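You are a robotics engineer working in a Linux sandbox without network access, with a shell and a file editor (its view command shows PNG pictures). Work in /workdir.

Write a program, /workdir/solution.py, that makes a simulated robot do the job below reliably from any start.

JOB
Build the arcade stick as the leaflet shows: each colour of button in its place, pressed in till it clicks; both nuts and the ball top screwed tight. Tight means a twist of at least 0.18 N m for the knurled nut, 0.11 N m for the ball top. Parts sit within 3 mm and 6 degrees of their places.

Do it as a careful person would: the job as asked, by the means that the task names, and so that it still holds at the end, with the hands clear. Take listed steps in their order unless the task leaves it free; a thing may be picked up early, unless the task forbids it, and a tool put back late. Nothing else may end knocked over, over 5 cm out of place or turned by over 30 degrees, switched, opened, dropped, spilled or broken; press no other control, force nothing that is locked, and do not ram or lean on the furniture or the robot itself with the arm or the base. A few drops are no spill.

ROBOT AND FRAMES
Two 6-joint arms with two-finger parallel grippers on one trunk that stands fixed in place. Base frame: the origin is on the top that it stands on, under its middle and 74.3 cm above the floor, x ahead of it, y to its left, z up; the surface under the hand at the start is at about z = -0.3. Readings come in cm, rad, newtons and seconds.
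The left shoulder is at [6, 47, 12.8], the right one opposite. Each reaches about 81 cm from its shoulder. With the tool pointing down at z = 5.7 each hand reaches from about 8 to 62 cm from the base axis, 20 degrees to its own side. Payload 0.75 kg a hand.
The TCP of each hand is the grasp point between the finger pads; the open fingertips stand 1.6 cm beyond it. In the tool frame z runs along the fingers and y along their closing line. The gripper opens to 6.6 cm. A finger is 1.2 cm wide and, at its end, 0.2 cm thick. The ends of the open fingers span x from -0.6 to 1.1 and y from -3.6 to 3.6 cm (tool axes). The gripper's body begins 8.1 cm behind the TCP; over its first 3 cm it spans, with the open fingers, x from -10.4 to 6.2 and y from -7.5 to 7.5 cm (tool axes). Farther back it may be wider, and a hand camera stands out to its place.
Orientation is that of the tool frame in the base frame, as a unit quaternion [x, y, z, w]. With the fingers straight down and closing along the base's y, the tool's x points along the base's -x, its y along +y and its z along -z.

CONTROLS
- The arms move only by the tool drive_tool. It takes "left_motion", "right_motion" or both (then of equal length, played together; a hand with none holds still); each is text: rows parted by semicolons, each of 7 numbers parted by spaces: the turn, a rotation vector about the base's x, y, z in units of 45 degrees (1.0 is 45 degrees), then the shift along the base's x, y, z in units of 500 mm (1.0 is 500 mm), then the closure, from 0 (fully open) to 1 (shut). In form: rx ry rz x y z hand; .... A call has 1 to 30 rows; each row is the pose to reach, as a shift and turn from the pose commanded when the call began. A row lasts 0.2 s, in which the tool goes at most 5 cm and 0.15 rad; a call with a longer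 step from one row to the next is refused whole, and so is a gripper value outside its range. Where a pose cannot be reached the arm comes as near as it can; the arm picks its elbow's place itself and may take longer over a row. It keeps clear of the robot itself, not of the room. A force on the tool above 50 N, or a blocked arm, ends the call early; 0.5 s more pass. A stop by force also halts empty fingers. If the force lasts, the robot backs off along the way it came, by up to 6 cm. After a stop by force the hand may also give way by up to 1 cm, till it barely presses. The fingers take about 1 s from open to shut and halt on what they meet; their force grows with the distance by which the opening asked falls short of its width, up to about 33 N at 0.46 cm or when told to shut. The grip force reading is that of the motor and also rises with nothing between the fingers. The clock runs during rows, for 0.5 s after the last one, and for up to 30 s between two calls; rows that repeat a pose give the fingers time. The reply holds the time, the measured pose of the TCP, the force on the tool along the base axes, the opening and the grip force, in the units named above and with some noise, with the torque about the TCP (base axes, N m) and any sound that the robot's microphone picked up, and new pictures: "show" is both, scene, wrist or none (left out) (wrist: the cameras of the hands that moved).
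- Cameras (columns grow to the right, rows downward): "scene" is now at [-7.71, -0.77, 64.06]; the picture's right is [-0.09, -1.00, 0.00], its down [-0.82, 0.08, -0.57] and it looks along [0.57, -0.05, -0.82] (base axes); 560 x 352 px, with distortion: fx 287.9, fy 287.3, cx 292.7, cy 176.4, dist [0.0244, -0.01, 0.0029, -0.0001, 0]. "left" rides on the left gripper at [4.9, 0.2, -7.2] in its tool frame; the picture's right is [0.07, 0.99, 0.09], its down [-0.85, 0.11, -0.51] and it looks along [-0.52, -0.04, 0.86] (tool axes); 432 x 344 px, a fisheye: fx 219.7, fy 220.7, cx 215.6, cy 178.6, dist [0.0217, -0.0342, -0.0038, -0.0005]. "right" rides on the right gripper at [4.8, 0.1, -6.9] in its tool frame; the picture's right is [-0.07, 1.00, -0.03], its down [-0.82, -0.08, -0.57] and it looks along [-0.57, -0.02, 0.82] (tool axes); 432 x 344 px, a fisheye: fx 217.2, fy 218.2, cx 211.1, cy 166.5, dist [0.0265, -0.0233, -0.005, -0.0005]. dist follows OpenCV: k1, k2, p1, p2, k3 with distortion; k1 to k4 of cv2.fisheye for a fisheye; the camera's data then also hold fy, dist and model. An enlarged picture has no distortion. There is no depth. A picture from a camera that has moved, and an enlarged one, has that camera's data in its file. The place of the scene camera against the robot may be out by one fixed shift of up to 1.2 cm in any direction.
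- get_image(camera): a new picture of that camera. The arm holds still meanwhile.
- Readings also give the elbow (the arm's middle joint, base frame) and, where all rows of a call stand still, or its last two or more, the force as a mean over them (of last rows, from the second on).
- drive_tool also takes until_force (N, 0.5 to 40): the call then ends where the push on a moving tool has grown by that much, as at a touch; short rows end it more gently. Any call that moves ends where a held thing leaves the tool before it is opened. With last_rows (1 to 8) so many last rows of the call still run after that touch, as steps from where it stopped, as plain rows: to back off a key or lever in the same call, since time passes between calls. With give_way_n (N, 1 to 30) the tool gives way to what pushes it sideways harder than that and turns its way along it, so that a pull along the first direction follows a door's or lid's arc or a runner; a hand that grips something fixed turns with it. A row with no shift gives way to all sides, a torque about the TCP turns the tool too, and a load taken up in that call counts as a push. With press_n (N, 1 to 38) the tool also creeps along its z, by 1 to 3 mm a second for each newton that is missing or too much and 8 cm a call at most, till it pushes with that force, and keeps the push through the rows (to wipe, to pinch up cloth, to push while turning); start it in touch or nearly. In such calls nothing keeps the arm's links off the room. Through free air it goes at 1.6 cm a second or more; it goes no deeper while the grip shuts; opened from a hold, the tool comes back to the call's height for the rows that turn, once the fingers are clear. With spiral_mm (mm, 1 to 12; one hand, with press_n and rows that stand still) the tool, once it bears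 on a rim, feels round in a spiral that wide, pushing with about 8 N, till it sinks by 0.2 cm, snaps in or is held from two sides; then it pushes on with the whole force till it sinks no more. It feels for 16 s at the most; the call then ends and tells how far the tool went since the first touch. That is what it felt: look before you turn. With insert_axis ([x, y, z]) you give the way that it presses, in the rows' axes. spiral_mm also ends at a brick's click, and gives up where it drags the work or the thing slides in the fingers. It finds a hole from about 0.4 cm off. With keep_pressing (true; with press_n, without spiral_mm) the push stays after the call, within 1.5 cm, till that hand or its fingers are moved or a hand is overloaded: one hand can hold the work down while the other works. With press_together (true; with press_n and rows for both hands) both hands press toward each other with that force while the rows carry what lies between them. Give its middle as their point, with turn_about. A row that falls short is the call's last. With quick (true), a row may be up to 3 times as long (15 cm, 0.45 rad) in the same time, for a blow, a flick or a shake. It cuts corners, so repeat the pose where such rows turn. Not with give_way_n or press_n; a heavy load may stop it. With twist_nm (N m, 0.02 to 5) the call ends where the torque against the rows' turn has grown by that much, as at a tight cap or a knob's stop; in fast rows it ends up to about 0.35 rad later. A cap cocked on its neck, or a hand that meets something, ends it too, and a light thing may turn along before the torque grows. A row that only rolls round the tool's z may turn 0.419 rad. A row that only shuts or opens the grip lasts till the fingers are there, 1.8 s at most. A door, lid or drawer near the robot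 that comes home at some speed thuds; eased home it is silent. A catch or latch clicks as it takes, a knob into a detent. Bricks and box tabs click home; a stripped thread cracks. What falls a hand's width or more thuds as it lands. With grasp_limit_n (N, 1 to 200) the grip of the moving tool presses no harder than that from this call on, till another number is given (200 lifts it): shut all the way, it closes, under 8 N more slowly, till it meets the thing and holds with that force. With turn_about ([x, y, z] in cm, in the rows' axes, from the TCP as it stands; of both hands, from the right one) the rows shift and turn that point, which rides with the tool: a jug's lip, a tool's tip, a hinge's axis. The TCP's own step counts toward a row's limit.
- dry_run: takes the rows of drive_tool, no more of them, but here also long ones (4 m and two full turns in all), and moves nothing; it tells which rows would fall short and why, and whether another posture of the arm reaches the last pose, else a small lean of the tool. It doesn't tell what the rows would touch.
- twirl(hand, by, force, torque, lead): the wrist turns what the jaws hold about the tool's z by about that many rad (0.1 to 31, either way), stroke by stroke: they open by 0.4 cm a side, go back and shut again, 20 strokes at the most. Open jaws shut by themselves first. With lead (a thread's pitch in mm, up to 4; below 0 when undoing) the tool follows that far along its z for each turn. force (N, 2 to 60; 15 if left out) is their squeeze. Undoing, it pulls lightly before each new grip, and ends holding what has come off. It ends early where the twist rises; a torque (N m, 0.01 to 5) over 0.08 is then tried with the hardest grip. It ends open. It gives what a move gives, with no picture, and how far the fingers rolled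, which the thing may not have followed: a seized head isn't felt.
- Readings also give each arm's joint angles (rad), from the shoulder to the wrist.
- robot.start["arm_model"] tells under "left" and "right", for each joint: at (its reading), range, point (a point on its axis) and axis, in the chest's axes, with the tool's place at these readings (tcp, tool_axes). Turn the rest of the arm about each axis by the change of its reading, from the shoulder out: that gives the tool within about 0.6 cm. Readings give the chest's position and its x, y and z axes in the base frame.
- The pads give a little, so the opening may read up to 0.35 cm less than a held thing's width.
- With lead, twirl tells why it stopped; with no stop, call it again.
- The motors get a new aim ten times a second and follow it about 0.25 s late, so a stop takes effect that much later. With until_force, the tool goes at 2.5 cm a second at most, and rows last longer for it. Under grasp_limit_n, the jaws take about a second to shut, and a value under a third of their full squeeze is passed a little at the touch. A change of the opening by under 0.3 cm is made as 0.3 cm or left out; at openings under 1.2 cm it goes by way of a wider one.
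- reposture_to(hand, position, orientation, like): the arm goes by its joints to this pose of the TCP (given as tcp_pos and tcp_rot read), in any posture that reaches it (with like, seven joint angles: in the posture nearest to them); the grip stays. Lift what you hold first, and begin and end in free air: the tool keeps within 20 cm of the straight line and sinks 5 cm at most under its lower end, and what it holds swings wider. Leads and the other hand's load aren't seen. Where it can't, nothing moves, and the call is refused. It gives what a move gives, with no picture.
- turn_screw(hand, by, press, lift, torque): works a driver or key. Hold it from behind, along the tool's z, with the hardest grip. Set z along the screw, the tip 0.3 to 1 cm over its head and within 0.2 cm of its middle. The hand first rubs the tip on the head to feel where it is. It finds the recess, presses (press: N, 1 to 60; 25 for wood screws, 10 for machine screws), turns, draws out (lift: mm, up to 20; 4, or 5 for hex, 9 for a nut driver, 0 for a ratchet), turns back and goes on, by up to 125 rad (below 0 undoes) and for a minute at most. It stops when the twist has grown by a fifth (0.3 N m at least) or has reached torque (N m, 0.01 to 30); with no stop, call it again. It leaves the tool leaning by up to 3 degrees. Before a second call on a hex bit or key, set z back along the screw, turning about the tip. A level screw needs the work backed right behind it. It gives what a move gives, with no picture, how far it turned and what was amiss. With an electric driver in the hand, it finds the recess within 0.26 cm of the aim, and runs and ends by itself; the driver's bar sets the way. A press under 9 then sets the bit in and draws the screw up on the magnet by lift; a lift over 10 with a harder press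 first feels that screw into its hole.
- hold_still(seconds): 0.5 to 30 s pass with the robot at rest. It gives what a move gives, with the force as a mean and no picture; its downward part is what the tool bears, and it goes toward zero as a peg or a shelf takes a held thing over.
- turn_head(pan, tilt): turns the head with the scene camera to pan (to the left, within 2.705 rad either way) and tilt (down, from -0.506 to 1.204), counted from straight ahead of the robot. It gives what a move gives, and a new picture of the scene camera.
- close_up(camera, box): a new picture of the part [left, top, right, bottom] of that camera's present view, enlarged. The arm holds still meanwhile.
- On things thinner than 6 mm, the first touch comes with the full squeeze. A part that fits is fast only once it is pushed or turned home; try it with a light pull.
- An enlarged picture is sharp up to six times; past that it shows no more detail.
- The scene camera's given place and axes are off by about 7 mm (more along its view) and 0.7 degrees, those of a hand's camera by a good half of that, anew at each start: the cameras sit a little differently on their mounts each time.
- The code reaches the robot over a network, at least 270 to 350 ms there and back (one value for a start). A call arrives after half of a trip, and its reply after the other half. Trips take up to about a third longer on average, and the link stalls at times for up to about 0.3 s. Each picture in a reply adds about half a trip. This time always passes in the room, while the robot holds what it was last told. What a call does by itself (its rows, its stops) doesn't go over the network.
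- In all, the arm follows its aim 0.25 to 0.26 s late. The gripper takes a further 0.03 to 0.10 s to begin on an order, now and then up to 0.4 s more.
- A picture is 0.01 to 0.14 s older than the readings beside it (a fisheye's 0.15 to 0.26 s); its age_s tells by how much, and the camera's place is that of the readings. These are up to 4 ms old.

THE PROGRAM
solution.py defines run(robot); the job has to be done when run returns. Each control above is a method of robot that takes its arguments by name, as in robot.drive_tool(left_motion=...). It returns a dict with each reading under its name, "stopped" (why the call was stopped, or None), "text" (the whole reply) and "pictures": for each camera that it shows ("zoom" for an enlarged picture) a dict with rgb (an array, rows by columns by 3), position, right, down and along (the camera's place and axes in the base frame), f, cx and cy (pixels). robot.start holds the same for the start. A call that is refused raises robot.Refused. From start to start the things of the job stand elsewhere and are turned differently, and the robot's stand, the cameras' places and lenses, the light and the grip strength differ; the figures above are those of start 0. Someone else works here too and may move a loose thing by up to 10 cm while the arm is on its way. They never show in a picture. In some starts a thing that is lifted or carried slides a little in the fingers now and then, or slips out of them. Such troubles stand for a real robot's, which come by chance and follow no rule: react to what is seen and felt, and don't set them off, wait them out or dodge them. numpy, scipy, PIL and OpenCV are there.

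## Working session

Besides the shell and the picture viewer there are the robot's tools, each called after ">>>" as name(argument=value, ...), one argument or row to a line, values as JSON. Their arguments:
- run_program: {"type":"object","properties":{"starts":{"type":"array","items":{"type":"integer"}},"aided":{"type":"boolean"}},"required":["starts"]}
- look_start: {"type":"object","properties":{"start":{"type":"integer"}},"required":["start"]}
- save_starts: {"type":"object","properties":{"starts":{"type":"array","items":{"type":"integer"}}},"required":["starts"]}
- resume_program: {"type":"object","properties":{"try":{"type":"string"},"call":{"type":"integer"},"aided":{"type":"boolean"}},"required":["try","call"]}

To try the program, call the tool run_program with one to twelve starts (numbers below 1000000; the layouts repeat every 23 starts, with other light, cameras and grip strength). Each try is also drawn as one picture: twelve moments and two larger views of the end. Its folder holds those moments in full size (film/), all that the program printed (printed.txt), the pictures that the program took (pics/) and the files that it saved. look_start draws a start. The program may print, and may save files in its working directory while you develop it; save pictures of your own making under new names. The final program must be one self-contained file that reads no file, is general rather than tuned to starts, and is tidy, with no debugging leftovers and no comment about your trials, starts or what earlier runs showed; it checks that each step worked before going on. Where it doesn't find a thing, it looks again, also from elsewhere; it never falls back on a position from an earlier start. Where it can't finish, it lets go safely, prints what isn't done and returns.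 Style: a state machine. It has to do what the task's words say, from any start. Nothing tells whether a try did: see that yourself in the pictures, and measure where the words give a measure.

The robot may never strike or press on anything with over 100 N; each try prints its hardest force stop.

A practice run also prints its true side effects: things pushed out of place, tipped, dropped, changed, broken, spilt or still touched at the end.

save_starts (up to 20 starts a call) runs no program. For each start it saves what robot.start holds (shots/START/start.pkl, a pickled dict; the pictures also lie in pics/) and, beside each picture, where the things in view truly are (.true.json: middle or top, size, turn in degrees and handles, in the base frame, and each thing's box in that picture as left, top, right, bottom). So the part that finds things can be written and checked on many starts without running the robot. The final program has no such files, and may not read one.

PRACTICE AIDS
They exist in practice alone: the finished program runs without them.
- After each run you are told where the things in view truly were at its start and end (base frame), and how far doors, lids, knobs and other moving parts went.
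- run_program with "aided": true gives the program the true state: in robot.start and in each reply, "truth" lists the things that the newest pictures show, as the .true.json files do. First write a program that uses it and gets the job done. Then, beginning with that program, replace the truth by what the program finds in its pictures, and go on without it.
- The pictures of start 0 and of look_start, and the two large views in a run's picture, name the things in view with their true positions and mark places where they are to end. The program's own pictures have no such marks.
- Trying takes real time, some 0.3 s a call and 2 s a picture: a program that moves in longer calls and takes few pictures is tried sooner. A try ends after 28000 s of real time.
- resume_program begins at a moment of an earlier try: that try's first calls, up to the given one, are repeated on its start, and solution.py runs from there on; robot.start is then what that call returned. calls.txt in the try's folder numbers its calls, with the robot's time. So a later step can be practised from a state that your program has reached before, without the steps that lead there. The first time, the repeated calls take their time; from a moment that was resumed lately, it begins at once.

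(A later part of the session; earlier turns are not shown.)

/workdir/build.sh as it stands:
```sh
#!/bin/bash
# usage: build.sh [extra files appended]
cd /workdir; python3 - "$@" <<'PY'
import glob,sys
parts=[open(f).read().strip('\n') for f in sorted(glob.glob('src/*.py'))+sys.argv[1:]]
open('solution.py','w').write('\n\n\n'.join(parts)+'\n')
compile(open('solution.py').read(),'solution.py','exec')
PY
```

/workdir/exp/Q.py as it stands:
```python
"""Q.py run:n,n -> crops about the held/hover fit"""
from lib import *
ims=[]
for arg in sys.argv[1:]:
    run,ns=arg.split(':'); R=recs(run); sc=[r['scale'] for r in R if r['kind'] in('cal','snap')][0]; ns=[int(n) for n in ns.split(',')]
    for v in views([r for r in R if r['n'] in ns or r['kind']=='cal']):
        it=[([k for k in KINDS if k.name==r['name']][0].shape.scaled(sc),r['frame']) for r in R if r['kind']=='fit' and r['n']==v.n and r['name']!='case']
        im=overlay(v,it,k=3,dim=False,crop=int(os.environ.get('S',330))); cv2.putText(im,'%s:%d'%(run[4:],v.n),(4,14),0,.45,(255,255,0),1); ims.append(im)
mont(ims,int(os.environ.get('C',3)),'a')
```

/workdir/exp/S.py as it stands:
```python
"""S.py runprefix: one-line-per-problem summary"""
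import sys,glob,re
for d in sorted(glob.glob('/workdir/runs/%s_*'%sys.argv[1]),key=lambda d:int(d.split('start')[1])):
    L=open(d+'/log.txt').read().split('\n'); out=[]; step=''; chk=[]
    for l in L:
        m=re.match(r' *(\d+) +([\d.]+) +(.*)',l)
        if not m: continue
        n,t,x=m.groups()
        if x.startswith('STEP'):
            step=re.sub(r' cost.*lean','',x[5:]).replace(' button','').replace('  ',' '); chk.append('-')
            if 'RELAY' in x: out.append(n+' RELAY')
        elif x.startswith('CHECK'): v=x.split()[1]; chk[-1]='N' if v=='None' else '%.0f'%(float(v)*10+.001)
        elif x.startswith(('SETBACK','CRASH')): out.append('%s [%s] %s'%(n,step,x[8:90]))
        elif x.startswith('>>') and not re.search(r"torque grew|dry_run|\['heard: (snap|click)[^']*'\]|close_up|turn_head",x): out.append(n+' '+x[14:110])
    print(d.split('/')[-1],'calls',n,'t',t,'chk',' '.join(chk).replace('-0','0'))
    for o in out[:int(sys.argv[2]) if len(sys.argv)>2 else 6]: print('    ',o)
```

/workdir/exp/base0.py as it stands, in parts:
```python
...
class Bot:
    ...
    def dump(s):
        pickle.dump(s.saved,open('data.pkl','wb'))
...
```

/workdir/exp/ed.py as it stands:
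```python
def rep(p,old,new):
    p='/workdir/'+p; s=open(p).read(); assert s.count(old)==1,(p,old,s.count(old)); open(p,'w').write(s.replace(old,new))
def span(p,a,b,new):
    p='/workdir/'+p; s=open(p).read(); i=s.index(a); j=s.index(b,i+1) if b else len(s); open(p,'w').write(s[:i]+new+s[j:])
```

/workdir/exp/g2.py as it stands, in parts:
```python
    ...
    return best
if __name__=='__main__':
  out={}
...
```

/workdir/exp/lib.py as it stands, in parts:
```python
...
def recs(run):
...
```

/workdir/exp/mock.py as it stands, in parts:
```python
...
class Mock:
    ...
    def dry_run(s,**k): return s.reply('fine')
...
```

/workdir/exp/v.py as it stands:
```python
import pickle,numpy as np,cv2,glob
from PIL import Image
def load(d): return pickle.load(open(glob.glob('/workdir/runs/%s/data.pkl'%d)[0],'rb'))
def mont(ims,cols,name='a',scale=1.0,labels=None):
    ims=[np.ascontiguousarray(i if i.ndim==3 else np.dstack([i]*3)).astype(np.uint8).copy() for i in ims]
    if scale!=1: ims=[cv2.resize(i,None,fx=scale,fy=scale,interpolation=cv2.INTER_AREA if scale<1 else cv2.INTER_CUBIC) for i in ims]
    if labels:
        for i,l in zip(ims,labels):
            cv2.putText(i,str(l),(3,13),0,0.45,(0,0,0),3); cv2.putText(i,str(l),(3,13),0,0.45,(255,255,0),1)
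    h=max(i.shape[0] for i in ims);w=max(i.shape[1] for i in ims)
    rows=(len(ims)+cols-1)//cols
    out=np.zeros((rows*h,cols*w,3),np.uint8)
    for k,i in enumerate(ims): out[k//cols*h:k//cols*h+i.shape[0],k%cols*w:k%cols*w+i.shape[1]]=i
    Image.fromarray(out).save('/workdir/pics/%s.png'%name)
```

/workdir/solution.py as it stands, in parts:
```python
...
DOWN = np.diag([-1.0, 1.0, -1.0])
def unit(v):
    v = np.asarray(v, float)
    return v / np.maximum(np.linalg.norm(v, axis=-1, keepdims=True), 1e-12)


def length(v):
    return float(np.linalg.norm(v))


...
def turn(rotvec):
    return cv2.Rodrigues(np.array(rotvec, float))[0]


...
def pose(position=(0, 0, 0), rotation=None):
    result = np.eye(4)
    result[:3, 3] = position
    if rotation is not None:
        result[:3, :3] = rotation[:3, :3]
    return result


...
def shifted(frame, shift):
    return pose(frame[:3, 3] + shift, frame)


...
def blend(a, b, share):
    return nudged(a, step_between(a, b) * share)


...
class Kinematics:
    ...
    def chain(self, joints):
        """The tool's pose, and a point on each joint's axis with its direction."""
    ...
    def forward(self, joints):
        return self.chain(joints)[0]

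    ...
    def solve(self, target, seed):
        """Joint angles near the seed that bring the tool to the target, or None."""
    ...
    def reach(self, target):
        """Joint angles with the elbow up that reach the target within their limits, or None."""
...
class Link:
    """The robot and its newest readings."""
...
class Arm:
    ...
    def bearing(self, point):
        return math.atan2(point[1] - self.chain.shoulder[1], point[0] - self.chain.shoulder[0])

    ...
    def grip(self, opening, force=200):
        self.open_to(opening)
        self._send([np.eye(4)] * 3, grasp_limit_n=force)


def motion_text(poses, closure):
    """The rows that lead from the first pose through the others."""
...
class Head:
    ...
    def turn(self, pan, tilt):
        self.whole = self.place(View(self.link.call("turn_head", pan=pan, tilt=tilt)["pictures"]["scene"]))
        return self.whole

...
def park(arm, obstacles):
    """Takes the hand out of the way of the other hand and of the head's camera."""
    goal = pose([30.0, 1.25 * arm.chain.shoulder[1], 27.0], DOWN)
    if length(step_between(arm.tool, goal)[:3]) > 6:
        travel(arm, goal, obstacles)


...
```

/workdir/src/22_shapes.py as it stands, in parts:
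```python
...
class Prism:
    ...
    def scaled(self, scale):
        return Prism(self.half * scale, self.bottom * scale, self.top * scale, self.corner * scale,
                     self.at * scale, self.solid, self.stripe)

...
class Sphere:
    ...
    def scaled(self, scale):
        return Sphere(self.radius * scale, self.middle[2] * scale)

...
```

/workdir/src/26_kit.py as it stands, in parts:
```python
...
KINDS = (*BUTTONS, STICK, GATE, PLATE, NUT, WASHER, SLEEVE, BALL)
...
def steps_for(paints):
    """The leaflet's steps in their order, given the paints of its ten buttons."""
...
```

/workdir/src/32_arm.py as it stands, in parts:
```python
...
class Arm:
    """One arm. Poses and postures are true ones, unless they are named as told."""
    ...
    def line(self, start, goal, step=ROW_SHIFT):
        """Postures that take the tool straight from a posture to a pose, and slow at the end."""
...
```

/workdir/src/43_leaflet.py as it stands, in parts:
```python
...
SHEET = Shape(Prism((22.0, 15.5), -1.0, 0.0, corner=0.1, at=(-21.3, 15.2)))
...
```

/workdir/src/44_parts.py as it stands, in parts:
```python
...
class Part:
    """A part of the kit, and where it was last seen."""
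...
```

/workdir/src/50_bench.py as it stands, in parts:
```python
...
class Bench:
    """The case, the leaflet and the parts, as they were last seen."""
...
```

>>> run_program(
  starts=[0,1,2,4,5,7,8,9,10,11],
  aided=true,
)

```text
start 0: the program ran to its end; ended at 1827 s after 2286 calls; force stops 0; side effects: none; picture: runs/019_start0/film.png
truly, at the start (base frame, cm): arcade stick case middle [33.0, -11.4, 3.3], turned 178.0 degrees; joystick unit middle [25.7, 34.2, 4.0], turned -159.0 degrees; square gate middle [17.8, 10.7, 0.1], turned -98.0 degrees; mounting plate middle [35.2, 20.1, 1.6], turned -62.0 degrees; dust washer middle [35.7, 10.5, 1.3], turned -62.0 degrees; shaft sleeve middle [48.9, 27.8, 1.2], turned 97.0 degrees; knurled nut middle [14.0, 33.0, 0.4], turned 166.0 degrees; knurled nut middle [21.7, 26.2, 0.4], turned 93.0 degrees; ball top middle [34.1, 33.2, 1.4], turned -11.0 degrees; large arcade button middle [20.7, -33.4, 1.2], turned -169.0 degrees; large arcade button middle [50.8, -51.8, 1.2], turned -83.0 degrees; large arcade button middle [56.9, -35.6, 1.2], turned -115.0 degrees; large arcade button middle [25.0, -45.9, 1.2], turned 73.0 degrees; large arcade button middle [48.3, -27.9, 1.2], turned -122.0 degrees; large arcade button middle [36.5, -55.3, 1.2], turned 50.0 degrees; large arcade button middle [40.8, -44.9, 1.2], turned -11.0 degrees
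truly, at the end (base frame, cm): arcade stick case middle [33.0, -11.4, 3.3], turned 178.0 degrees; joystick unit middle [43.4, -10.9, 5.9], turned 177.0 degrees; square gate middle [43.4, -11.0, 4.6], turned -93.0 degrees; mounting plate middle [17.9, 12.4, -0.1], turned 180.0 degrees; dust washer middle [35.7, 10.5, 1.3], turned -62.0 degrees; shaft sleeve middle [48.9, 27.8, 1.2], turned 97.0 degrees; knurled nut middle [14.0, 33.0, 0.4], turned 166.0 degrees; knurled nut middle [21.7, 26.2, 0.4], turned 93.0 degrees; ball top middle [34.1, 33.2, 1.4], turned -11.0 degrees; large arcade button middle [20.6, -7.2, 4.6], turned 103.0 degrees; large arcade button middle [25.4, -8.2, 4.6], turned -129.0 degrees; large arcade button middle [35.0, -7.4, 4.6], turned -70.0 degrees; large arcade button middle [20.4, -12.1, 4.6], turned 94.0 degrees; large arcade button middle [25.1, -13.1, 4.6], turned -102.0 degrees; large arcade button middle [30.2, -8.4, 4.6], turned 138.0 degrees; large arcade button middle [29.9, -13.3, 4.6], turned 33.0 degrees
GRASP: a move was stopped: stopped in row 7 (left hand): the held thing left the tool; the commanded pose is now the measured one
GRASP: a move was stopped: stopped in row 6 (right hand): the held thing left the tool; the commanded pose is now the measured one
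CHOOSE: no hand can bring the mounting plate to its place
CHOOSE: no hand can bring the mounting plate to its place
CHOOSE: no hand can bring the mounting plate to its place
CHOOSE: no hand can bring the mounting plate to its place
CHOOSE: no hand can bring the mounting plate to its place
CHOOSE: no hand can bring the mounting plate to its place
Not done: mounting plate, knurled nut, knurled nut, dust washer, shaft sleeve, ball top

start 1: the program ran to its end; ended at 1264 s after 2074 calls; force stops 0; side effects: none; picture: runs/019_start1/film.png
truly, at the start (base frame, cm): arcade stick case middle [31.3, -13.5, 3.0], turned -98.0 degrees; joystick unit middle [13.2, 3.6, 3.7], turned -176.0 degrees; square gate middle [22.9, 10.3, -0.3], turned 6.0 degrees; mounting plate middle [36.3, 18.1, 1.3], turned -85.0 degrees; dust washer middle [31.0, 9.6, 0.9], turned -98.0 degrees; shaft sleeve middle [13.5, 9.2, 0.9], turned 171.0 degrees; knurled nut middle [19.5, 31.9, 0.0], turned -145.0 degrees; knurled nut middle [29.7, 27.2, 0.0], turned 168.0 degrees; ball top middle [25.3, -54.4, 1.0], turned 136.0 degrees; large arcade button middle [14.0, -23.3, 0.9], turned -19.0 degrees; large arcade button middle [24.6, -36.4, 0.9], turned -28.0 degrees; large arcade button middle [45.2, -43.0, 0.9], turned -130.0 degrees; large arcade button middle [13.3, -36.6, 0.9], turned 176.0 degrees; large arcade button middle [43.5, -29.3, 0.9], turned 13.0 degrees; large arcade button middle [20.9, -46.6, 0.9], turned 137.0 degrees; large arcade button middle [34.8, -49.5, 0.9], turned -76.0 degrees
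truly, at the end (base frame, cm): arcade stick case middle [31.3, -13.5, 3.0], turned -98.0 degrees; joystick unit middle [13.2, 3.6, 3.7], turned -176.0 degrees; square gate middle [22.9, 10.3, -0.3], turned 6.0 degrees; mounting plate middle [36.3, 18.1, 1.3], turned -85.0 degrees; dust washer middle [31.0, 9.6, 0.9], turned -98.0 degrees; shaft sleeve middle [13.5, 9.2, 0.9], turned 171.0 degrees; knurled nut middle [19.5, 31.9, 0.0], turned -145.0 degrees; knurled nut middle [29.7, 27.2, 0.0], turned 168.0 degrees; ball top middle [25.3, -54.4, 1.0], turned 136.0 degrees; large arcade button middle [14.0, -23.3, 0.9], turned -19.0 degrees; large arcade button middle [33.0, -16.7, 4.3], turned 10.0 degrees; large arcade button middle [32.4, -21.6, 4.3], turned -95.0 degrees; large arcade button middle [13.3, -36.6, 0.9], turned 176.0 degrees; large arcade button middle [27.4, -11.0, 4.3], turned 48.0 degrees; large arcade button middle [30.9, -26.4, 4.3], turned 173.0 degrees; large arcade button middle [34.8, -49.5, 0.9], turned -76.0 degrees
CHOOSE: no hand can bring the white large button to its place
CHOOSE: no hand can bring the white large button to its place
CHOOSE: no hand can bring the white large button to its place
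CHOOSE: no hand can bring the white large button to its place
CHOOSE: no hand can bring the white large button to its place
CHOOSE: no hand can bring the white large button to its place
CHOOSE: no hand can bring the white large button to its place
Not done: white large button, yellow large button, green large button, joystick unit, square gate, mounting plate, knurled nut, knurled nut, dust washer, shaft sleeve, ball top

start 2: the program ran to its end; ended at 2239 s after 1027 calls; force stops 0; side effects: as ball is still touched; as nut was turned back after it was tightened; picture: runs/019_start2/film.png
truly, at the start (base frame, cm): arcade stick case middle [37.7, 5.8, 3.2], turned -94.0 degrees; joystick unit middle [24.0, 35.3, 3.9], turned -94.0 degrees; square gate middle [26.2, 43.5, 0.2], turned -117.0 degrees; mounting plate middle [48.2, 38.0, 1.6], turned -87.0 degrees; dust washer middle [44.6, 29.6, 1.3], turned -87.0 degrees; shaft sleeve middle [57.1, 44.0, 1.3], turned -51.0 degrees; knurled nut middle [51.8, 57.7, 0.5], turned 177.0 degrees; knurled nut middle [34.1, 39.3, 0.5], turned 120.0 degrees; ball top middle [20.8, 25.1, 1.4], turned -38.0 degrees; large arcade button middle [39.4, -24.2, 1.2], turned -84.0 degrees; large arcade button middle [13.7, 2.0, 1.2], turned 5.0 degrees; large arcade button middle [33.1, -34.5, 1.2], turned -164.0 degrees; large arcade button middle [31.8, -23.3, 1.2], turned 30.0 degrees; large arcade button middle [33.8, -16.4, 1.2], turned -23.0 degrees; large arcade button middle [19.5, 10.8, 1.2], turned 80.0 degrees; large arcade button middle [58.4, -26.4, 1.2], turned -3.0 degrees
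truly, at the end (base frame, cm): arcade stick case middle [37.8, 6.0, 3.2], turned -95.0 degrees; joystick unit middle [37.9, 15.9, 5.7], turned -95.0 degrees; square gate middle [37.8, 15.9, 4.5], turned -94.0 degrees; mounting plate middle [37.8, 16.0, 5.2], turned -95.0 degrees; dust washer middle [37.8, 15.9, 5.6], turned -90.0 degrees; shaft sleeve middle [37.9, 15.9, 7.2], turned -106.0 degrees; knurled nut middle [32.7, 16.3, 6.3], turned -63.0 degrees; knurled nut middle [43.0, 15.5, 6.3], turned 136.0 degrees; ball top middle [31.1, 58.8, 26.2], turned 34.0 degrees; large arcade button middle [33.4, -5.6, 4.4], turned -88.0 degrees; large arcade button middle [39.6, 3.0, 4.4], turned 26.0 degrees; large arcade button middle [39.2, -1.5, 4.4], turned -147.0 degrees; large arcade button middle [38.1, -6.0, 4.4], turned 28.0 degrees; large arcade button middle [34.1, 8.1, 4.4], turned -25.0 degrees; large arcade button middle [34.9, 3.4, 4.4], turned 99.0 degrees; large arcade button middle [34.6, -1.1, 4.4], turned 14.0 degrees
GRASP: the orange small button is not where it was
INSERT: the case is not where it was
INSERT: the knurled nut catches on its way in
INSERT: the ball top catches on its way in
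INSERT: the ball top catches on its way in
INSERT: the ball top catches on its way in
INSERT: the ball top catches on its way in
INSERT: the ball top catches on its way in
INSERT: the ball top catches on its way in
INSERT: the ball top catches on its way in
Not done: ball top

start 4: the program ran to its end; ended at 874 s after 1818 calls; force stops 0; side effects: none; picture: runs/019_start4/film.png
truly, at the start (base frame, cm): arcade stick case middle [26.3, 2.5, 3.1], turned 0.0 degrees; joystick unit middle [1.5, 9.4, 3.7], turned 64.0 degrees; square gate middle [39.6, 35.6, 0.2], turned 92.0 degrees; mounting plate middle [30.5, 28.6, 1.6], turned 85.0 degrees; dust washer middle [25.1, 22.1, 1.3], turned -114.0 degrees; shaft sleeve middle [16.7, 15.2, 1.3], turned 54.0 degrees; knurled nut middle [7.7, 23.2, 0.5], turned -78.0 degrees; knurled nut middle [44.6, 18.9, 0.5], turned 15.0 degrees; ball top middle [29.5, 39.6, 1.4], turned -138.0 degrees; large arcade button middle [46.6, -48.6, 1.2], turned -141.0 degrees; large arcade button middle [2.4, -22.8, 1.2], turned -162.0 degrees; large arcade button middle [41.1, -19.8, 1.2], turned 85.0 degrees; large arcade button middle [24.2, -48.2, 1.2], turned 144.0 degrees; large arcade button middle [14.1, -22.9, 1.2], turned -117.0 degrees; large arcade button middle [20.4, -22.4, 1.2], turned -137.0 degrees; large arcade button middle [29.5, -22.3, 1.2], turned -102.0 degrees
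truly, at the end (base frame, cm): arcade stick case middle [26.3, 2.5, 3.1], turned 0.0 degrees; joystick unit middle [1.5, 9.4, 3.7], turned 64.0 degrees; square gate middle [39.6, 35.6, 0.2], turned 92.0 degrees; mounting plate middle [30.5, 28.6, 1.6], turned 85.0 degrees; dust washer middle [25.1, 22.1, 1.3], turned -114.0 degrees; shaft sleeve middle [16.7, 15.2, 1.3], turned 54.0 degrees; knurled nut middle [7.7, 23.2, 0.5], turned -78.0 degrees; knurled nut middle [44.6, 18.9, 0.5], turned 15.0 degrees; ball top middle [29.5, 39.6, 1.4], turned -138.0 degrees; large arcade button middle [46.6, -48.6, 1.2], turned -141.0 degrees; large arcade button middle [41.1, -19.8, 1.2], turned 85.0 degrees; large arcade button middle [24.2, -48.2, 1.2], turned 144.0 degrees; large arcade button middle [14.1, -22.9, 1.2], turned -117.0 degrees; large arcade button middle [20.4, -22.4, 1.2], turned -137.0 degrees; large arcade button middle [29.5, -22.3, 1.2], turned -102.0 degrees; large arcade button middle [47.5, -32.7, 1.2], turned 130.0 degrees
CHOOSE: no hand can bring the orange small button to its place
CHOOSE: no hand can bring the orange small button to its place
CHOOSE: no hand can bring the orange small button to its place
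CHOOSE: no hand can bring the orange small button to its place
CHOOSE: no hand can bring the orange small button to its place
CHOOSE: no hand can bring the orange small button to its place
CHOOSE: no hand can bring the orange small button to its place
Not done: orange small button, blue small button, green large button, yellow large button, red large button, white large button, red large button, white large button, yellow large button, green large button, joystick unit, square gate, mounting plate, knurled nut, knurled nut, dust washer, shaft sleeve, ball top

start 5: the program ran to its end; ended at 2412 s after 979 calls; force stops 0; side effects: none; picture: runs/019_start5/film.png
truly, at the start (base frame, cm): arcade stick case middle [35.7, -10.7, 3.0], turned -84.0 degrees; joystick unit middle [19.1, -10.8, 3.7], turned -17.0 degrees; square gate middle [21.1, 13.1, 0.0], turned 145.0 degrees; mounting plate middle [40.5, 22.8, 1.4], turned -81.0 degrees; dust washer middle [37.9, 14.2, 1.1], turned -81.0 degrees; shaft sleeve middle [47.0, 9.3, 1.1], turned 176.0 degrees; knurled nut middle [26.8, 25.4, 0.3], turned 109.0 degrees; knurled nut middle [29.5, 20.0, 0.3], turned -17.0 degrees; ball top middle [12.6, 10.8, 1.2], turned 36.0 degrees; large arcade button middle [29.9, -33.9, 1.1], turned 9.0 degrees; large arcade button middle [46.5, -46.7, 1.1], turned -155.0 degrees; large arcade button middle [49.0, -34.2, 1.1], turned 47.0 degrees; large arcade button middle [57.1, -47.6, 1.1], turned 60.0 degrees; large arcade button middle [50.0, -17.2, 1.1], turned 83.0 degrees; large arcade button middle [49.1, -1.0, 1.1], turned -172.0 degrees; large arcade button middle [22.5, -42.6, 1.1], turned 68.0 degrees
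truly, at the end (base frame, cm): arcade stick case middle [33.3, -7.8, 3.0], turned -83.0 degrees; joystick unit middle [31.3, 1.7, 5.4], turned 8.0 degrees; square gate middle [31.3, 1.7, 4.3], turned 98.0 degrees; mounting plate middle [31.4, 1.7, 4.9], turned -82.0 degrees; dust washer middle [31.3, 1.7, 5.3], turned -53.0 degrees; shaft sleeve middle [31.3, 1.7, 6.9], turned 160.0 degrees; knurled nut middle [36.3, 2.4, 5.9], turned 125.0 degrees; knurled nut middle [26.3, 1.1, 5.9], turned -3.0 degrees; ball top middle [31.3, 1.7, 10.2], turned 133.0 degrees; large arcade button middle [31.5, -19.9, 4.2], turned 41.0 degrees; large arcade button middle [35.6, -10.3, 4.2], turned -79.0 degrees; large arcade button middle [36.2, -14.7, 4.2], turned 80.0 degrees; large arcade button middle [36.0, -19.3, 4.2], turned 113.0 degrees; large arcade button middle [29.3, -6.6, 4.2], turned 112.0 degrees; large arcade button middle [31.1, -10.9, 4.2], turned -119.0 degrees; large arcade button middle [31.7, -15.3, 4.2], turned 97.0 degrees
GRASP: the red large button is not where it was
GRASP: something is in the hand's way
SCREW: a straight move leaves the arm's reach
SCREW: something is in the hand's way
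The arcade stick is built.

start 7: the program ran to its end; ended at 862 s after 1804 calls; force stops 0; side effects: none; picture: runs/019_start7/film.png
truly, at the start (base frame, cm): arcade stick case middle [33.0, -10.7, 3.3], turned -100.0 degrees; joystick unit middle [18.3, 21.7, 4.0], turned -156.0 degrees; square gate middle [44.1, 38.1, -0.1], turned 36.0 degrees; mounting plate middle [43.5, 23.1, 1.5], turned 67.0 degrees; dust washer middle [35.7, 16.4, 1.2], turned 52.0 degrees; shaft sleeve middle [27.4, 17.1, 1.1], turned -87.0 degrees; knurled nut middle [16.6, 0.8, 0.3], turned 5.0 degrees; knurled nut middle [7.7, 34.7, 0.3], turned 143.0 degrees; ball top middle [48.7, -5.1, 1.3], turned -49.0 degrees; large arcade button middle [16.0, -56.6, 1.1], turned -171.0 degrees; large arcade button middle [20.1, -35.6, 1.1], turned -14.0 degrees; large arcade button middle [28.6, -46.2, 1.1], turned 56.0 degrees; large arcade button middle [13.7, -28.5, 1.1], turned -86.0 degrees; large arcade button middle [37.5, -46.9, 1.1], turned -84.0 degrees; large arcade button middle [11.8, -8.9, 1.1], turned 60.0 degrees; large arcade button middle [8.9, 7.6, 1.1], turned 82.0 degrees
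truly, at the end (base frame, cm): arcade stick case middle [33.0, -10.7, 3.3], turned -100.0 degrees; joystick unit middle [18.3, 21.7, 4.0], turned -156.0 degrees; square gate middle [44.1, 38.1, -0.1], turned 36.0 degrees; mounting plate middle [43.5, 23.1, 1.5], turned 67.0 degrees; dust washer middle [35.7, 16.4, 1.2], turned 52.0 degrees; shaft sleeve middle [27.4, 17.1, 1.1], turned -87.0 degrees; knurled nut middle [16.6, 0.8, 0.3], turned 5.0 degrees; knurled nut middle [7.7, 34.7, 0.3], turned 143.0 degrees; ball top middle [48.7, -5.1, 1.3], turned -49.0 degrees; large arcade button middle [16.0, -56.6, 1.1], turned -171.0 degrees; large arcade button middle [20.1, -35.6, 1.1], turned -14.0 degrees; large arcade button middle [28.6, -46.2, 1.1], turned 56.0 degrees; large arcade button middle [13.7, -28.5, 1.1], turned -86.0 degrees; large arcade button middle [37.5, -46.9, 1.1], turned -84.0 degrees; large arcade button middle [11.8, -8.9, 1.1], turned 60.0 degrees; large arcade button middle [8.9, 7.6, 1.1], turned 82.0 degrees
CHOOSE: no hand can bring the orange small button to its place
CHOOSE: no hand can bring the orange small button to its place
CHOOSE: no hand can bring the orange small button to its place
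CHOOSE: no hand can bring the orange small button to its place
CHOOSE: no hand can bring the orange small button to its place
CHOOSE: no hand can bring the orange small button to its place
CHOOSE: no hand can bring the orange small button to its place
Not done: orange small button, blue small button, green large button, yellow large button, red large button, white large button, red large button, white large button, yellow large button, green large button, joystick unit, square gate, mounting plate, knurled nut, knurled nut, dust washer, shaft sleeve, ball top

start 8: the program ran to its end; ended at 706 s after 360 calls; force stops 0; side effects: none; picture: runs/019_start8/film.png
truly, at the start (base frame, cm): arcade stick case middle [39.0, -6.8, 2.8], turned -95.0 degrees; joystick unit middle [17.4, 17.4, 3.5], turned -179.0 degrees; square gate middle [8.9, 24.1, -0.4], turned 51.0 degrees; mounting plate middle [39.4, 25.4, 1.1], turned -63.0 degrees; dust washer middle [39.6, 15.9, 0.8], turned -63.0 degrees; shaft sleeve middle [26.4, 37.4, 0.7], turned -157.0 degrees; knurled nut middle [26.0, 18.7, -0.1], turned 114.0 degrees; knurled nut middle [48.5, 36.3, -0.1], turned 80.0 degrees; ball top middle [23.8, 42.5, 0.9], turned -43.0 degrees; large arcade button middle [26.4, -35.9, 0.7], turned -98.0 degrees; large arcade button middle [45.6, -37.0, 0.7], turned -10.0 degrees; large arcade button middle [54.1, -44.4, 0.7], turned 128.0 degrees; large arcade button middle [35.1, -32.5, 0.7], turned -126.0 degrees; large arcade button middle [11.7, -0.9, 0.7], turned 86.0 degrees; large arcade button middle [23.9, -5.3, 0.7], turned -124.0 degrees; large arcade button middle [63.0, -29.2, 0.7], turned 177.0 degrees
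truly, at the end (base frame, cm): arcade stick case middle [38.6, -7.0, 2.8], turned -96.0 degrees; joystick unit middle [17.4, 17.4, 3.5], turned -179.0 degrees; square gate middle [8.9, 24.1, -0.4], turned 51.0 degrees; mounting plate middle [39.4, 25.4, 1.1], turned -63.0 degrees; dust washer middle [39.6, 15.9, 0.8], turned -63.0 degrees; shaft sleeve middle [26.4, 37.4, 0.7], turned -157.0 degrees; knurled nut middle [26.0, 18.7, -0.1], turned 114.0 degrees; knurled nut middle [48.5, 36.3, -0.1], turned 80.0 degrees; ball top middle [23.8, 42.5, 0.9], turned -43.0 degrees; large arcade button middle [26.4, -35.9, 0.7], turned -98.0 degrees; large arcade button middle [40.4, -10.1, 4.1], turned 32.0 degrees; large arcade button middle [40.0, -14.9, 4.1], turned 168.0 degrees; large arcade button middle [38.7, -19.6, 4.1], turned -110.0 degrees; large arcade button middle [11.7, -0.9, 0.7], turned 86.0 degrees; large arcade button middle [23.9, -5.3, 0.7], turned -124.0 degrees; large arcade button middle [39.7, -5.3, 4.1], turned -25.0 degrees
GRASP: the blue small button is not where it was
The red large button is not to be found.
Not done: red large button, white large button, yellow large button, green large button, joystick unit, square gate, mounting plate, knurled nut, knurled nut, dust washer, shaft sleeve, ball top

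start 9: the program ran to its end; ended at 1186 s after 2276 calls; force stops 0; side effects: none; picture: runs/019_start9/film.png
truly, at the start (base frame, cm): arcade stick case middle [32.5, -11.4, 2.7], turned -88.0 degrees; joystick unit middle [20.1, 31.9, 3.4], turned -5.0 degrees; square gate middle [15.7, 9.0, -0.4], turned 123.0 degrees; mounting plate middle [37.1, 20.1, 1.1], turned 55.0 degrees; dust washer middle [32.6, 11.5, 0.7], turned -71.0 degrees; shaft sleeve middle [38.1, 33.8, 0.7], turned 45.0 degrees; knurled nut middle [7.6, 31.2, -0.1], turned -173.0 degrees; knurled nut middle [16.7, -0.5, -0.1], turned 21.0 degrees; ball top middle [13.6, -30.3, 0.8], turned -26.0 degrees; large arcade button middle [48.4, -39.4, 0.7], turned 5.0 degrees; large arcade button middle [15.8, -15.5, 0.7], turned 141.0 degrees; large arcade button middle [30.5, 33.3, 0.7], turned -131.0 degrees; large arcade button middle [19.7, -47.5, 0.7], turned -13.0 degrees; large arcade button middle [29.8, -54.2, 0.7], turned 166.0 degrees; large arcade button middle [19.8, -35.1, 0.7], turned -43.0 degrees; large arcade button middle [37.9, -37.7, 0.7], turned -81.0 degrees
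truly, at the end (base frame, cm): arcade stick case middle [32.5, -11.4, 2.7], turned -88.0 degrees; joystick unit middle [20.1, 31.9, 3.4], turned -5.0 degrees; square gate middle [15.7, 9.0, -0.4], turned 123.0 degrees; mounting plate middle [37.1, 20.1, 1.1], turned 55.0 degrees; dust washer middle [32.6, 11.5, 0.7], turned -71.0 degrees; shaft sleeve middle [38.1, 33.8, 0.7], turned 45.0 degrees; knurled nut middle [7.6, 31.2, -0.1], turned -173.0 degrees; knurled nut middle [16.7, -0.5, -0.1], turned 21.0 degrees; ball top middle [13.6, -30.3, 0.8], turned -26.0 degrees; large arcade button middle [33.2, -9.5, 4.0], turned 54.0 degrees; large arcade button middle [34.6, -14.2, 4.0], turned 144.0 degrees; large arcade button middle [28.4, -9.7, 4.0], turned -152.0 degrees; large arcade button middle [19.7, -47.5, 0.7], turned -13.0 degrees; large arcade button middle [34.8, -18.9, 4.0], turned -125.0 degrees; large arcade button middle [34.1, -23.6, 4.0], turned -41.0 degrees; large arcade button middle [37.9, -37.7, 0.7], turned -81.0 degrees
CHOOSE: no hand can bring the white large button to its place
CHOOSE: no hand can bring the white large button to its place
CHOOSE: no hand can bring the white large button to its place
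CHOOSE: no hand can bring the white large button to its place
CHOOSE: no hand can bring the white large button to its place
CHOOSE: no hand can bring the white large button to its place
CHOOSE: no hand can bring the white large button to its place
Not done: white large button, yellow large button, green large button, joystick unit, square gate, mounting plate, knurled nut, knurled nut, dust washer, shaft sleeve, ball top

start 10: the program ran to its end; ended at 742 s after 1735 calls; force stops 0; side effects: none; picture: runs/019_start10/film.png
truly, at the start (base frame, cm): arcade stick case middle [40.0, -9.1, 3.4], turned -85.0 degrees; joystick unit middle [19.1, -2.3, 4.1], turned -85.0 degrees; square gate middle [8.8, 28.7, 0.1], turned -97.0 degrees; mounting plate middle [44.1, 24.5, 1.6], turned -85.0 degrees; dust washer middle [40.0, 15.2, 1.3], turned -87.0 degrees; shaft sleeve middle [24.1, -0.5, 1.2], turned 77.0 degrees; knurled nut middle [30.9, 23.2, 0.4], turned 44.0 degrees; knurled nut middle [42.2, 33.4, 0.4], turned 25.0 degrees; ball top middle [37.6, -35.3, 1.4], turned -35.0 degrees; large arcade button middle [10.4, -24.8, 1.2], turned -127.0 degrees; large arcade button middle [47.8, 33.5, 1.2], turned 96.0 degrees; large arcade button middle [33.4, -48.8, 1.2], turned -93.0 degrees; large arcade button middle [44.3, -32.2, 1.2], turned 142.0 degrees; large arcade button middle [22.3, -17.2, 1.2], turned 113.0 degrees; large arcade button middle [26.3, -55.4, 1.2], turned -92.0 degrees; large arcade button middle [17.9, -26.3, 1.2], turned -64.0 degrees
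truly, at the end (base frame, cm): arcade stick case middle [40.0, -9.1, 3.4], turned -85.0 degrees; joystick unit middle [19.1, -2.3, 4.1], turned -85.0 degrees; mounting plate middle [44.1, 24.5, 1.6], turned -85.0 degrees; dust washer middle [40.0, 15.2, 1.3], turned -87.0 degrees; shaft sleeve middle [24.1, -0.5, 1.2], turned 77.0 degrees; knurled nut middle [30.9, 23.2, 0.4], turned 44.0 degrees; knurled nut middle [42.2, 33.4, 0.4], turned 25.0 degrees; ball top middle [37.6, -35.3, 1.4], turned -35.0 degrees; large arcade button middle [10.4, -24.8, 1.2], turned -127.0 degrees; large arcade button middle [47.8, 33.5, 1.2], turned 96.0 degrees; large arcade button middle [33.4, -48.8, 1.2], turned -93.0 degrees; large arcade button middle [44.3, -32.2, 1.2], turned 142.0 degrees; large arcade button middle [22.3, -17.2, 1.2], turned 113.0 degrees; large arcade button middle [26.3, -55.4, 1.2], turned -92.0 degrees; large arcade button middle [17.9, -26.3, 1.2], turned -64.0 degrees; large arcade button middle [2.6, -33.2, 1.2], turned 91.0 degrees
GRASP: the blue small button is not where it was
CHOOSE: no hand can bring the blue small button to its place
CHOOSE: no hand can bring the blue small button to its place
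CHOOSE: no hand can bring the blue small button to its place
CHOOSE: no hand can bring the blue small button to its place
CHOOSE: no hand can bring the blue small button to its place
CHOOSE: no hand can bring the blue small button to its place
Not done: blue small button, orange small button, green large button, yellow large button, red large button, white large button, red large button, white large button, yellow large button, green large button, joystick unit, square gate, mounting plate, knurled nut, knurled nut, dust washer, shaft sleeve, ball top

start 11: the program ran to its end; ended at 1594 s after 843 calls; force stops 0; side effects: none; picture: runs/019_start11/film.png
truly, at the start (base frame, cm): arcade stick case middle [33.8, -7.4, 2.7], turned -91.0 degrees; joystick unit middle [23.2, 18.5, 3.4], turned -25.0 degrees; square gate middle [38.7, 46.0, -0.3], turned 84.0 degrees; mounting plate middle [38.7, 24.8, 1.1], turned -88.0 degrees; dust washer middle [35.1, 16.6, 0.9], turned -88.0 degrees; shaft sleeve middle [47.2, 9.2, 0.8], turned 16.0 degrees; knurled nut middle [13.1, 33.9, 0.0], turned -124.0 degrees; knurled nut middle [10.4, 28.4, 0.0], turned 100.0 degrees; ball top middle [11.2, 21.6, 0.9], turned 44.0 degrees; large arcade button middle [20.4, -25.4, 0.8], turned -70.0 degrees; large arcade button middle [39.2, -40.5, 0.8], turned -26.0 degrees; large arcade button middle [45.9, -36.9, 0.8], turned -41.0 degrees; large arcade button middle [35.4, -50.1, 0.8], turned -122.0 degrees; large arcade button middle [29.8, -42.0, 0.8], turned 76.0 degrees; large arcade button middle [20.6, -42.0, 0.8], turned -153.0 degrees; large arcade button middle [13.8, 3.0, 0.8], turned -175.0 degrees
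truly, at the end (base frame, cm): arcade stick case middle [35.2, -9.7, 2.7], turned -110.0 degrees; joystick unit middle [37.8, -0.4, 5.1], turned -110.0 degrees; square gate middle [37.8, -0.4, 4.0], turned -20.0 degrees; mounting plate middle [37.8, -0.4, 4.6], turned -109.0 degrees; dust washer middle [35.1, 16.6, 0.9], turned -88.0 degrees; shaft sleeve middle [47.2, 9.2, 0.8], turned 16.0 degrees; knurled nut middle [33.0, 1.4, 5.5], turned -37.0 degrees; knurled nut middle [42.5, -2.0, 5.5], turned -131.0 degrees; ball top middle [11.2, 21.6, 0.9], turned 44.0 degrees; large arcade button middle [28.2, -19.5, 3.9], turned -110.0 degrees; large arcade button middle [30.4, -15.6, 3.9], turned 0.0 degrees; large arcade button middle [34.7, -17.1, 3.9], turned -37.0 degrees; large arcade button middle [32.4, -21.0, 3.9], turned -96.0 degrees; large arcade button middle [32.3, -6.8, 3.9], turned 58.0 degrees; large arcade button middle [31.9, -11.4, 3.9], turned 125.0 degrees; large arcade button middle [36.2, -12.9, 3.9], turned 144.0 degrees
GRASP: the joystick unit is not where it was
GRASP: something is in the hand's way
SCREW: something is in the hand's way
SCREW: something is in the hand's way
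CHECK: the case is not where it was
CHECK: the case is not where it was
CHECK: the case is not where it was
SCREW: something is in the hand's way
Not done: knurled nut, dust washer, shaft sleeve, ball top
```

```bash
cd /workdir
for s in 4 7 10; do grep dry_run runs/019_start$s/log.txt | sed -E 's/^ *[0-9]+ +[0-9.]+ +//; s/-?[0-9]+(\.[0-9]+)?/#/g' | sort | uniq -c | sort -rn | head -3 | cut -c1-420; done; python3 exp/S.py 019 0
```

```text
    770 >> dry_run ["right hand would fall short: row # (row #: the arm would meet the robot's body; short by # cm and # rad; no clear posture reaches the last pose from here; it does with the tool turned by [#, #, #] rad about the base axes)"]
    469 >> dry_run ["right hand would fall short: row # (row #: the arm would meet the robot's body; short by # cm and # rad; another posture of the arm reaches the last pose)"]
    308 >> dry_run ['every row is in reach']
    532 >> dry_run ["right hand would fall short: row # (row #: the arm would meet the robot's body; short by # cm and # rad; no clear posture reaches the last pose from here; it does with the tool turned by [#, #, #] rad about the base axes)"]
    462 >> dry_run ["right hand would fall short: row # (row #: the arm would meet the robot's body; short by # cm and # rad; another posture of the arm reaches the last pose)"]
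    371 >> dry_run ['every row is in reach']
   1260 >> dry_run ["right hand would fall short: row # (row #: the arm would meet the robot's body; short by # cm and # rad; no clear posture reaches the last pose from here)"]
    337 >> dry_run ['every row is in reach']
     24 >> dry_run ["right hand would fall short: row # (row #: the arm would meet the robot's body; short by # cm and # rad; no clear posture reaches the last pose from here; it does with the tool turned by [#, #, #] rad about the base axes)"]
019_start0 calls 2286 t 1826.4 chk 1 1 1 1 2 0 3 0 0 4 - - -1 0 - -
019_start1 calls 2074 t 1263.6 chk 2 0 2 0 0 0 0
019_start2 calls 1027 t 2239.0 chk - 1 1 -1 2 5 2 1 1 2 6 -1 0 1 3 1 -1 0 -
019_start4 calls 1818 t 160.8 chk 
019_start5 calls 979 t 2411.4 chk 5 5 5 3 - 5 1 5 - -3 1 5 -1 1 1 2 -1 0 -2 -1
019_start7 calls 1804 t 166.4 chk 
019_start8 calls 360 t 694.7 chk - -2 1 3 0 3 1
019_start9 calls 2276 t 1185.7 chk 2 5 5 1 2 1 1
019_start10 calls 1735 t 201.3 chk -
019_start11 calls 843 t 1594.3 chk 1 2 5 0 5 0 5 -1 0 5 - -2 0 0 1 - -1
```

```bash
cd /workdir/exp && cat > snap.py <<'E'
from lib import *
class FakeLink:
    def __init__(s,st): s.readings=dict(st); s.clicks=0
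def world(run,n=None,R=None):
    R=R or recs(run); S=[r for r in R if r['kind']=='snap' and (n is None or r['n']<=n)]
    st=[r for r in R if r['kind']=='start0'][0]['start']; link=FakeLink(st); arms=[Arm(link,s) for s in('left','right')]
    if not S: return arms,None,None,R
    S=S[-1]
    for a,v in zip(arms,S['arms']): a.offsets,a.mount_error,a.slack,a.closure=v
    b=Bench(arms,S['case'],S['scale']); b.table=S['table']; b.fixtures.append((SHEET.scaled(S['sheet'][0]),S['sheet'][1]))
    K={k.name:k for k in KINDS}; b.loose=[Part(K[k],p,b.shapes[K[k]],f,m) for k,p,f,m in S['loose']]
    def step(k,p,place):
        s=[s for s in steps_for(['x']*10) if s.kind.name==k and s.place==place][0]; s.paint=p; return s
    b.fitted=[step(*s) for s in S['fitted']]
    return arms,b,[step(*s) for s in S['steps']],R
E
cd ..; for s in 4 7 10; do grep -E "survey|search" runs/019_start$s/log.txt | tail -1 | grep -oE "smal-[a-z]+ [0-9]+ \([-0-9,]+\)" | tr '\n' ' '; echo; done; for s in 1 9; do grep -E "survey|search" runs/019_start$s/log.txt | tail -1 | grep -oE "larg-pla [0-9]+ \([-0-9,]+\)" | tr '\n' ' '; echo; done; grep -E "survey|search" runs/019_start8/log.txt | cut -c1-600; grep dry_run runs/019_start4/log.txt | head -30 | grep -oE "short by.*" | cut -c1-170 | head -8
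```

```text
smal-ora 76 (5,-29) smal-blu 75 (34,-15) 
smal-blu 83 (16,-18) smal-ora 79 (3,-30) 
smal-blu 79 (16,-37) smal-ora 71 (48,-42) 
larg-pla 81 (21,-46) larg-pla 66 (13,-36) 
larg-pla 82 (19,-47) larg-pla 78 (19,-35) 
  93  186.4 survey 26 squa-yel 100 (8,23); shaf-bla 96 (26,36); moun-pla 96 (39,24); ball-red 95 (23,41); joys-pla 93 (17,16); dust-red 92 (39,15); ball-red 84 (11,0); knur-pla 84 (26,17); larg-pla 82 (35,-31); larg-gre 81 (14,-29); smal-ora 79 (29,-48); larg-gre 79 (26,-35); smal-blu 78 (20,-40); larg-pla 77 (23,-5); knur-pla 77 (47,35); larg-red 69 (55,-43); moun-pla 58 (44,12); moun-pla 55 (0,57); larg-yel 55 (46,-35); joys-pla 53 (34,23); larg-yel 52 (63,-28); moun-pla 49 (-3,-11); moun-pla 47 (-1,-60); moun-pla 46 (-2,12); moun-pla 45 (-1,28); moun-pla 45 (-5,37)
 308  579.2 search 20 squa-yel 100 (8,23); shaf-bla 96 (26,36); moun-pla 96 (39,24); ball-red 95 (23,41); joys-pla 93 (17,16); dust-red 92 (39,15); ball-red 84 (11,0); knur-pla 84 (26,17); larg-gre 79 (26,-35); larg-pla 77 (23,-5); knur-pla 77 (47,35); moun-pla 58 (44,12); moun-pla 55 (0,57); joys-pla 53 (34,23); larg-yel 52 (63,-28); moun-pla 49 (-3,-11); moun-pla 47 (-1,-60); moun-pla 46 (-2,12); moun-pla 45 (-1,28); moun-pla 45 (-5,37)
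 319  613.1 search 20 squa-yel 100 (8,23); dust-red 100 (39,16); shaf-bla 96 (26,36); moun-pla 96 (39,24); ball-red 95 (23,41); joys-pla 93 (17,16); ball-red 84 (11,0); knur-pla 84 (26,17); larg-gre 79 (26,-35); larg-pla 77 (23,-5); knur-pla 77 (47,35); moun-pla 58 (44,12); moun-pla 55 (0,57); joys-pla 53 (34,23); larg-yel 52 (63,-28); moun-pla 49 (-3,-11); moun-pla 47 (-1,-60); moun-pla 46 (-2,12); moun-pla 45 (-1,28); moun-pla 45 (-5,37)
 360  694.7 search 20 squa-yel 100 (8,23); dust-red 100 (39,16); shaf-bla 96 (26,36); moun-pla 96 (39,24); ball-red 95 (23,41); joys-pla 93 (17,16); ball-red 84 (11,0); knur-pla 84 (26,17); larg-gre 79 (26,-35); larg-pla 77 (23,-5); knur-pla 77 (47,35); moun-pla 58 (44,12); moun-pla 55 (0,57); joys-pla 53 (34,23); larg-yel 52 (63,-28); moun-pla 49 (-3,-11); moun-pla 47 (-1,-60); moun-pla 46 (-2,12); moun-pla 45 (-1,28); moun-pla 45 (-5,37)
 360  694.7 search 20 squa-yel 100 (8,23); dust-red 100 (39,16); shaf-bla 96 (26,36); moun-pla 96 (39,24); ball-red 95 (23,41); joys-pla 93 (17,16); ball-red 84 (11,0); knur-pla 84 (26,17); larg-gre 79 (26,-35); larg-pla 77 (23,-5); knur-pla 77 (47,35); moun-pla 58 (44,12); moun-pla 55 (0,57); joys-pla 53 (34,23); larg-yel 52 (63,-28); moun-pla 49 (-3,-11); moun-pla 47 (-1,-60); moun-pla 46 (-2,12); moun-pla 45 (-1,28); moun-pla 45 (-5,37)
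short by 15.8 cm and 0.716 rad; no clear posture reaches the last pose from here; it does with the tool turned by [-0.471, -0.244, -0.017] rad about the base axes)"]
short by 15.3 cm and 0.419 rad; no clear posture reaches the last pose from here; it does with the tool turned by [-0.244, 0.087, -0.017] rad about the base axes)"]
short by 17.8 cm and 0.96 rad; no clear posture reaches the last pose from here)"]
short by 15.2 cm and 0.436 rad; no clear posture reaches the last pose from here; it does with the tool turned by [-0.454, -0.209, -0.175] rad about the base axes)"]
short by 15.9 cm and 0.733 rad; no clear posture reaches the last pose from here; it does with the tool turned by [-0.471, -0.227, -0.017] rad about the base axes)"]
short by 18.4 cm and 1.169 rad; no clear posture reaches the last pose from here)"]
short by 15.0 cm and 0.559 rad; another posture of the arm reaches the last pose)"]
short by 15.0 cm and 0.681 rad; another posture of the arm reaches the last pose)"]
```

```bash
cd /workdir && cat > exp/e12.py <<'E'
def run(robot):
    link=Link(robot); LINK[0]=link; arms=[Arm(link,s) for s in('left','right')]; rng=np.random.default_rng(1); out=[]
    for a in arms: park(a,[]); a.grip(4.6)
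    while len(out)<3000 and time.time()-_T0<2400:
        a=arms[len(out)%4>0]; sh=a.chain.shoulder*[1,1,0]
        if len(out)%3: b=rng.uniform(-2.2,2.2); p=sh+turn(Z*b)@X*rng.uniform(10,24)
        else: p=turn(Z*rng.uniform(-1.8,1.8))@X*rng.uniform(7,24); b=a.bearing(p)
        yaw=rng.uniform(-3,3) if rng.random()<.5 else rng.normal(0,.6); lean=rng.uniform(-.9,.6)
        T=pose(p+Z*rng.uniform(1.3,3),turn(Z*(b+yaw))@turn(-Y*lean)@DOWN); q=a.chain.reach(T)
        if q is None: continue
        H=shifted(T,Z*10+(unit(p-sh)*(28-length(p-sh)) if len(out)%3 else unit(p)*(27-length(p)))); h=a.chain.solve(H,q)
        if h is None: continue
        P=[a.chain.forward(x) for x in np.linspace(a.joints+a.slack,h,12)]+[blend(H,T,s) for s in np.linspace(0,1,9)[1:]]
        try: t=robot.dry_run(**{a.side+'_motion':motion_text(P,a.closure)})['text']
        except robot.Refused as e: t='REFUSED %s'%e
        out.append((a.side,T,q,yaw,lean,t))
        if len(out)%100==0: pickle.dump(out,open('dry.pkl','wb'))
    pickle.dump(out,open('dry.pkl','wb'))
E
./build.sh exp/dev.py exp/e12.py && sed 's/len(out)<3000/len(out)<20/' -i solution.py && python3 exp/mock.py 0 && ./build.sh exp/dev.py exp/e12.py
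```

```text
MOCK 0 calls 24 time 12 seated 0 clicked 0
```

>>> run_program(
  starts=[4],
  aided=true,
)

```text
start 4: the program ran to its end; ended at 1163 s after 3004 calls; force stops 0; side effects: none; picture: runs/020_start4/film.png
truly, at the start (base frame, cm): arcade stick case middle [26.3, 2.5, 3.1], turned 0.0 degrees; joystick unit middle [1.5, 9.4, 3.7], turned 64.0 degrees; square gate middle [39.6, 35.6, 0.2], turned 92.0 degrees; mounting plate middle [30.5, 28.6, 1.6], turned 85.0 degrees; dust washer middle [25.1, 22.1, 1.3], turned -114.0 degrees; shaft sleeve middle [16.7, 15.2, 1.3], turned 54.0 degrees; knurled nut middle [7.7, 23.2, 0.5], turned -78.0 degrees; knurled nut middle [44.6, 18.9, 0.5], turned 15.0 degrees; ball top middle [29.5, 39.6, 1.4], turned -138.0 degrees; large arcade button middle [46.6, -48.6, 1.2], turned -141.0 degrees; large arcade button middle [2.4, -22.8, 1.2], turned -162.0 degrees; large arcade button middle [41.1, -19.8, 1.2], turned 85.0 degrees; large arcade button middle [24.2, -48.2, 1.2], turned 144.0 degrees; large arcade button middle [14.1, -22.9, 1.2], turned -117.0 degrees; large arcade button middle [20.4, -22.4, 1.2], turned -137.0 degrees; large arcade button middle [29.5, -22.3, 1.2], turned -102.0 degrees
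truly, at the end (base frame, cm): arcade stick case middle [26.3, 2.5, 3.1], turned 0.0 degrees; joystick unit middle [1.5, 9.4, 3.7], turned 64.0 degrees; square gate middle [39.6, 35.6, 0.2], turned 92.0 degrees; mounting plate middle [30.5, 28.6, 1.6], turned 85.0 degrees; dust washer middle [25.1, 22.1, 1.3], turned -114.0 degrees; shaft sleeve middle [16.7, 15.2, 1.3], turned 54.0 degrees; knurled nut middle [7.7, 23.2, 0.5], turned -78.0 degrees; knurled nut middle [44.6, 18.9, 0.5], turned 15.0 degrees; ball top middle [29.5, 39.6, 1.4], turned -138.0 degrees; large arcade button middle [46.6, -48.6, 1.2], turned -141.0 degrees; large arcade button middle [2.4, -22.8, 1.2], turned -162.0 degrees; large arcade button middle [41.1, -19.8, 1.2], turned 85.0 degrees; large arcade button middle [24.2, -48.2, 1.2], turned 144.0 degrees; large arcade button middle [14.1, -22.9, 1.2], turned -117.0 degrees; large arcade button middle [20.4, -22.4, 1.2], turned -137.0 degrees; large arcade button middle [29.5, -22.3, 1.2], turned -102.0 degrees
```

```bash
cd /workdir/exp && python3 -c "import matplotlib; print(matplotlib.__version__)"; python3 -c "import sklearn; print(sklearn.__version__)"; cat > g24.py <<'E'
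from snap import *
import collections
D=pickle.load(open('../runs/020_start4/dry.pkl','rb'))
st=pickle.load(open('../shots/4/start.pkl','rb')); A={s:Arm(FakeLink(st),s) for s in('left','right')}
if __name__=='__main__':
    for k,n in collections.Counter(re.sub(r'-?\d+(\.\d+)?','#',d[5]).split(';')[0][:150] for d in D).most_common(12): print(n,k)
    ims=[]
    for lo,hi in((10,12),(12,14),(14,16),(16,18),(18,20),(20,24)):
        im=np.full((300,400,3),255,'u1')
        for s,T,q,yaw,lean,t in D:
            r=length((T[:3,3]-A[s].chain.shoulder)[:2])
            if lo<=r<hi: cv2.circle(im,(int(200+yaw*62),int(120-lean*190)),3,(0,160,0) if 'every' in t else (255,0,0) if 'body' in t else (0,0,255),-1)
        cv2.line(im,(0,120),(400,120),(0,0,0)); cv2.line(im,(200,0),(200,300),(0,0,0)); cv2.putText(im,'r %d-%d'%(lo,hi),(3,12),0,.45,(0,0,0)); im[-1]=im[:,-1]=0; ims.append(im)
    mont(ims,3)
E
python3 g24.py
```

```text
1961 every row is in reach
315 right hand would fall short: row # (row #: the arm would meet the robot's body
296 right hand would fall short: row #, # (row #: the arm would meet the robot's body
127 right hand would fall short: row #, #, # (row #: the arm would meet the robot's body
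115 left hand would fall short: row # (row #: the arm would meet the robot's body
94 left hand would fall short: row #, # (row #: the arm would meet the robot's body
43 left hand would fall short: row #, #, # (row #: the arm would meet the robot's body
29 right hand would fall short: row #, #, #, # (row #: the arm would meet the robot's body
7 right hand would fall short: row #, #, #, #, # (row #: the arm would meet the robot's body
6 left hand would fall short: row #, #, #, # (row #: the arm would meet the robot's body
3 left hand would fall short: row #, #, #, #, # (row #: the arm would meet the robot's body
1 right hand would fall short: row #, # (row #: joint # at its end (# is at the shoulder)Traceback (most recent call last):
  File "<string>", line 1, in <module>
    import matplotlib; print(matplotlib.__version__)
    ^^^^^^^^^^^^^^^^^
ModuleNotFoundError: No module named 'matplotlib'
Traceback (most recent call last):
  File "<string>", line 1, in <module>
    import sklearn; print(sklearn.__version__)
    ^^^^^^^^^^^^^^
ModuleNotFoundError: No module named 'sklearn'
```

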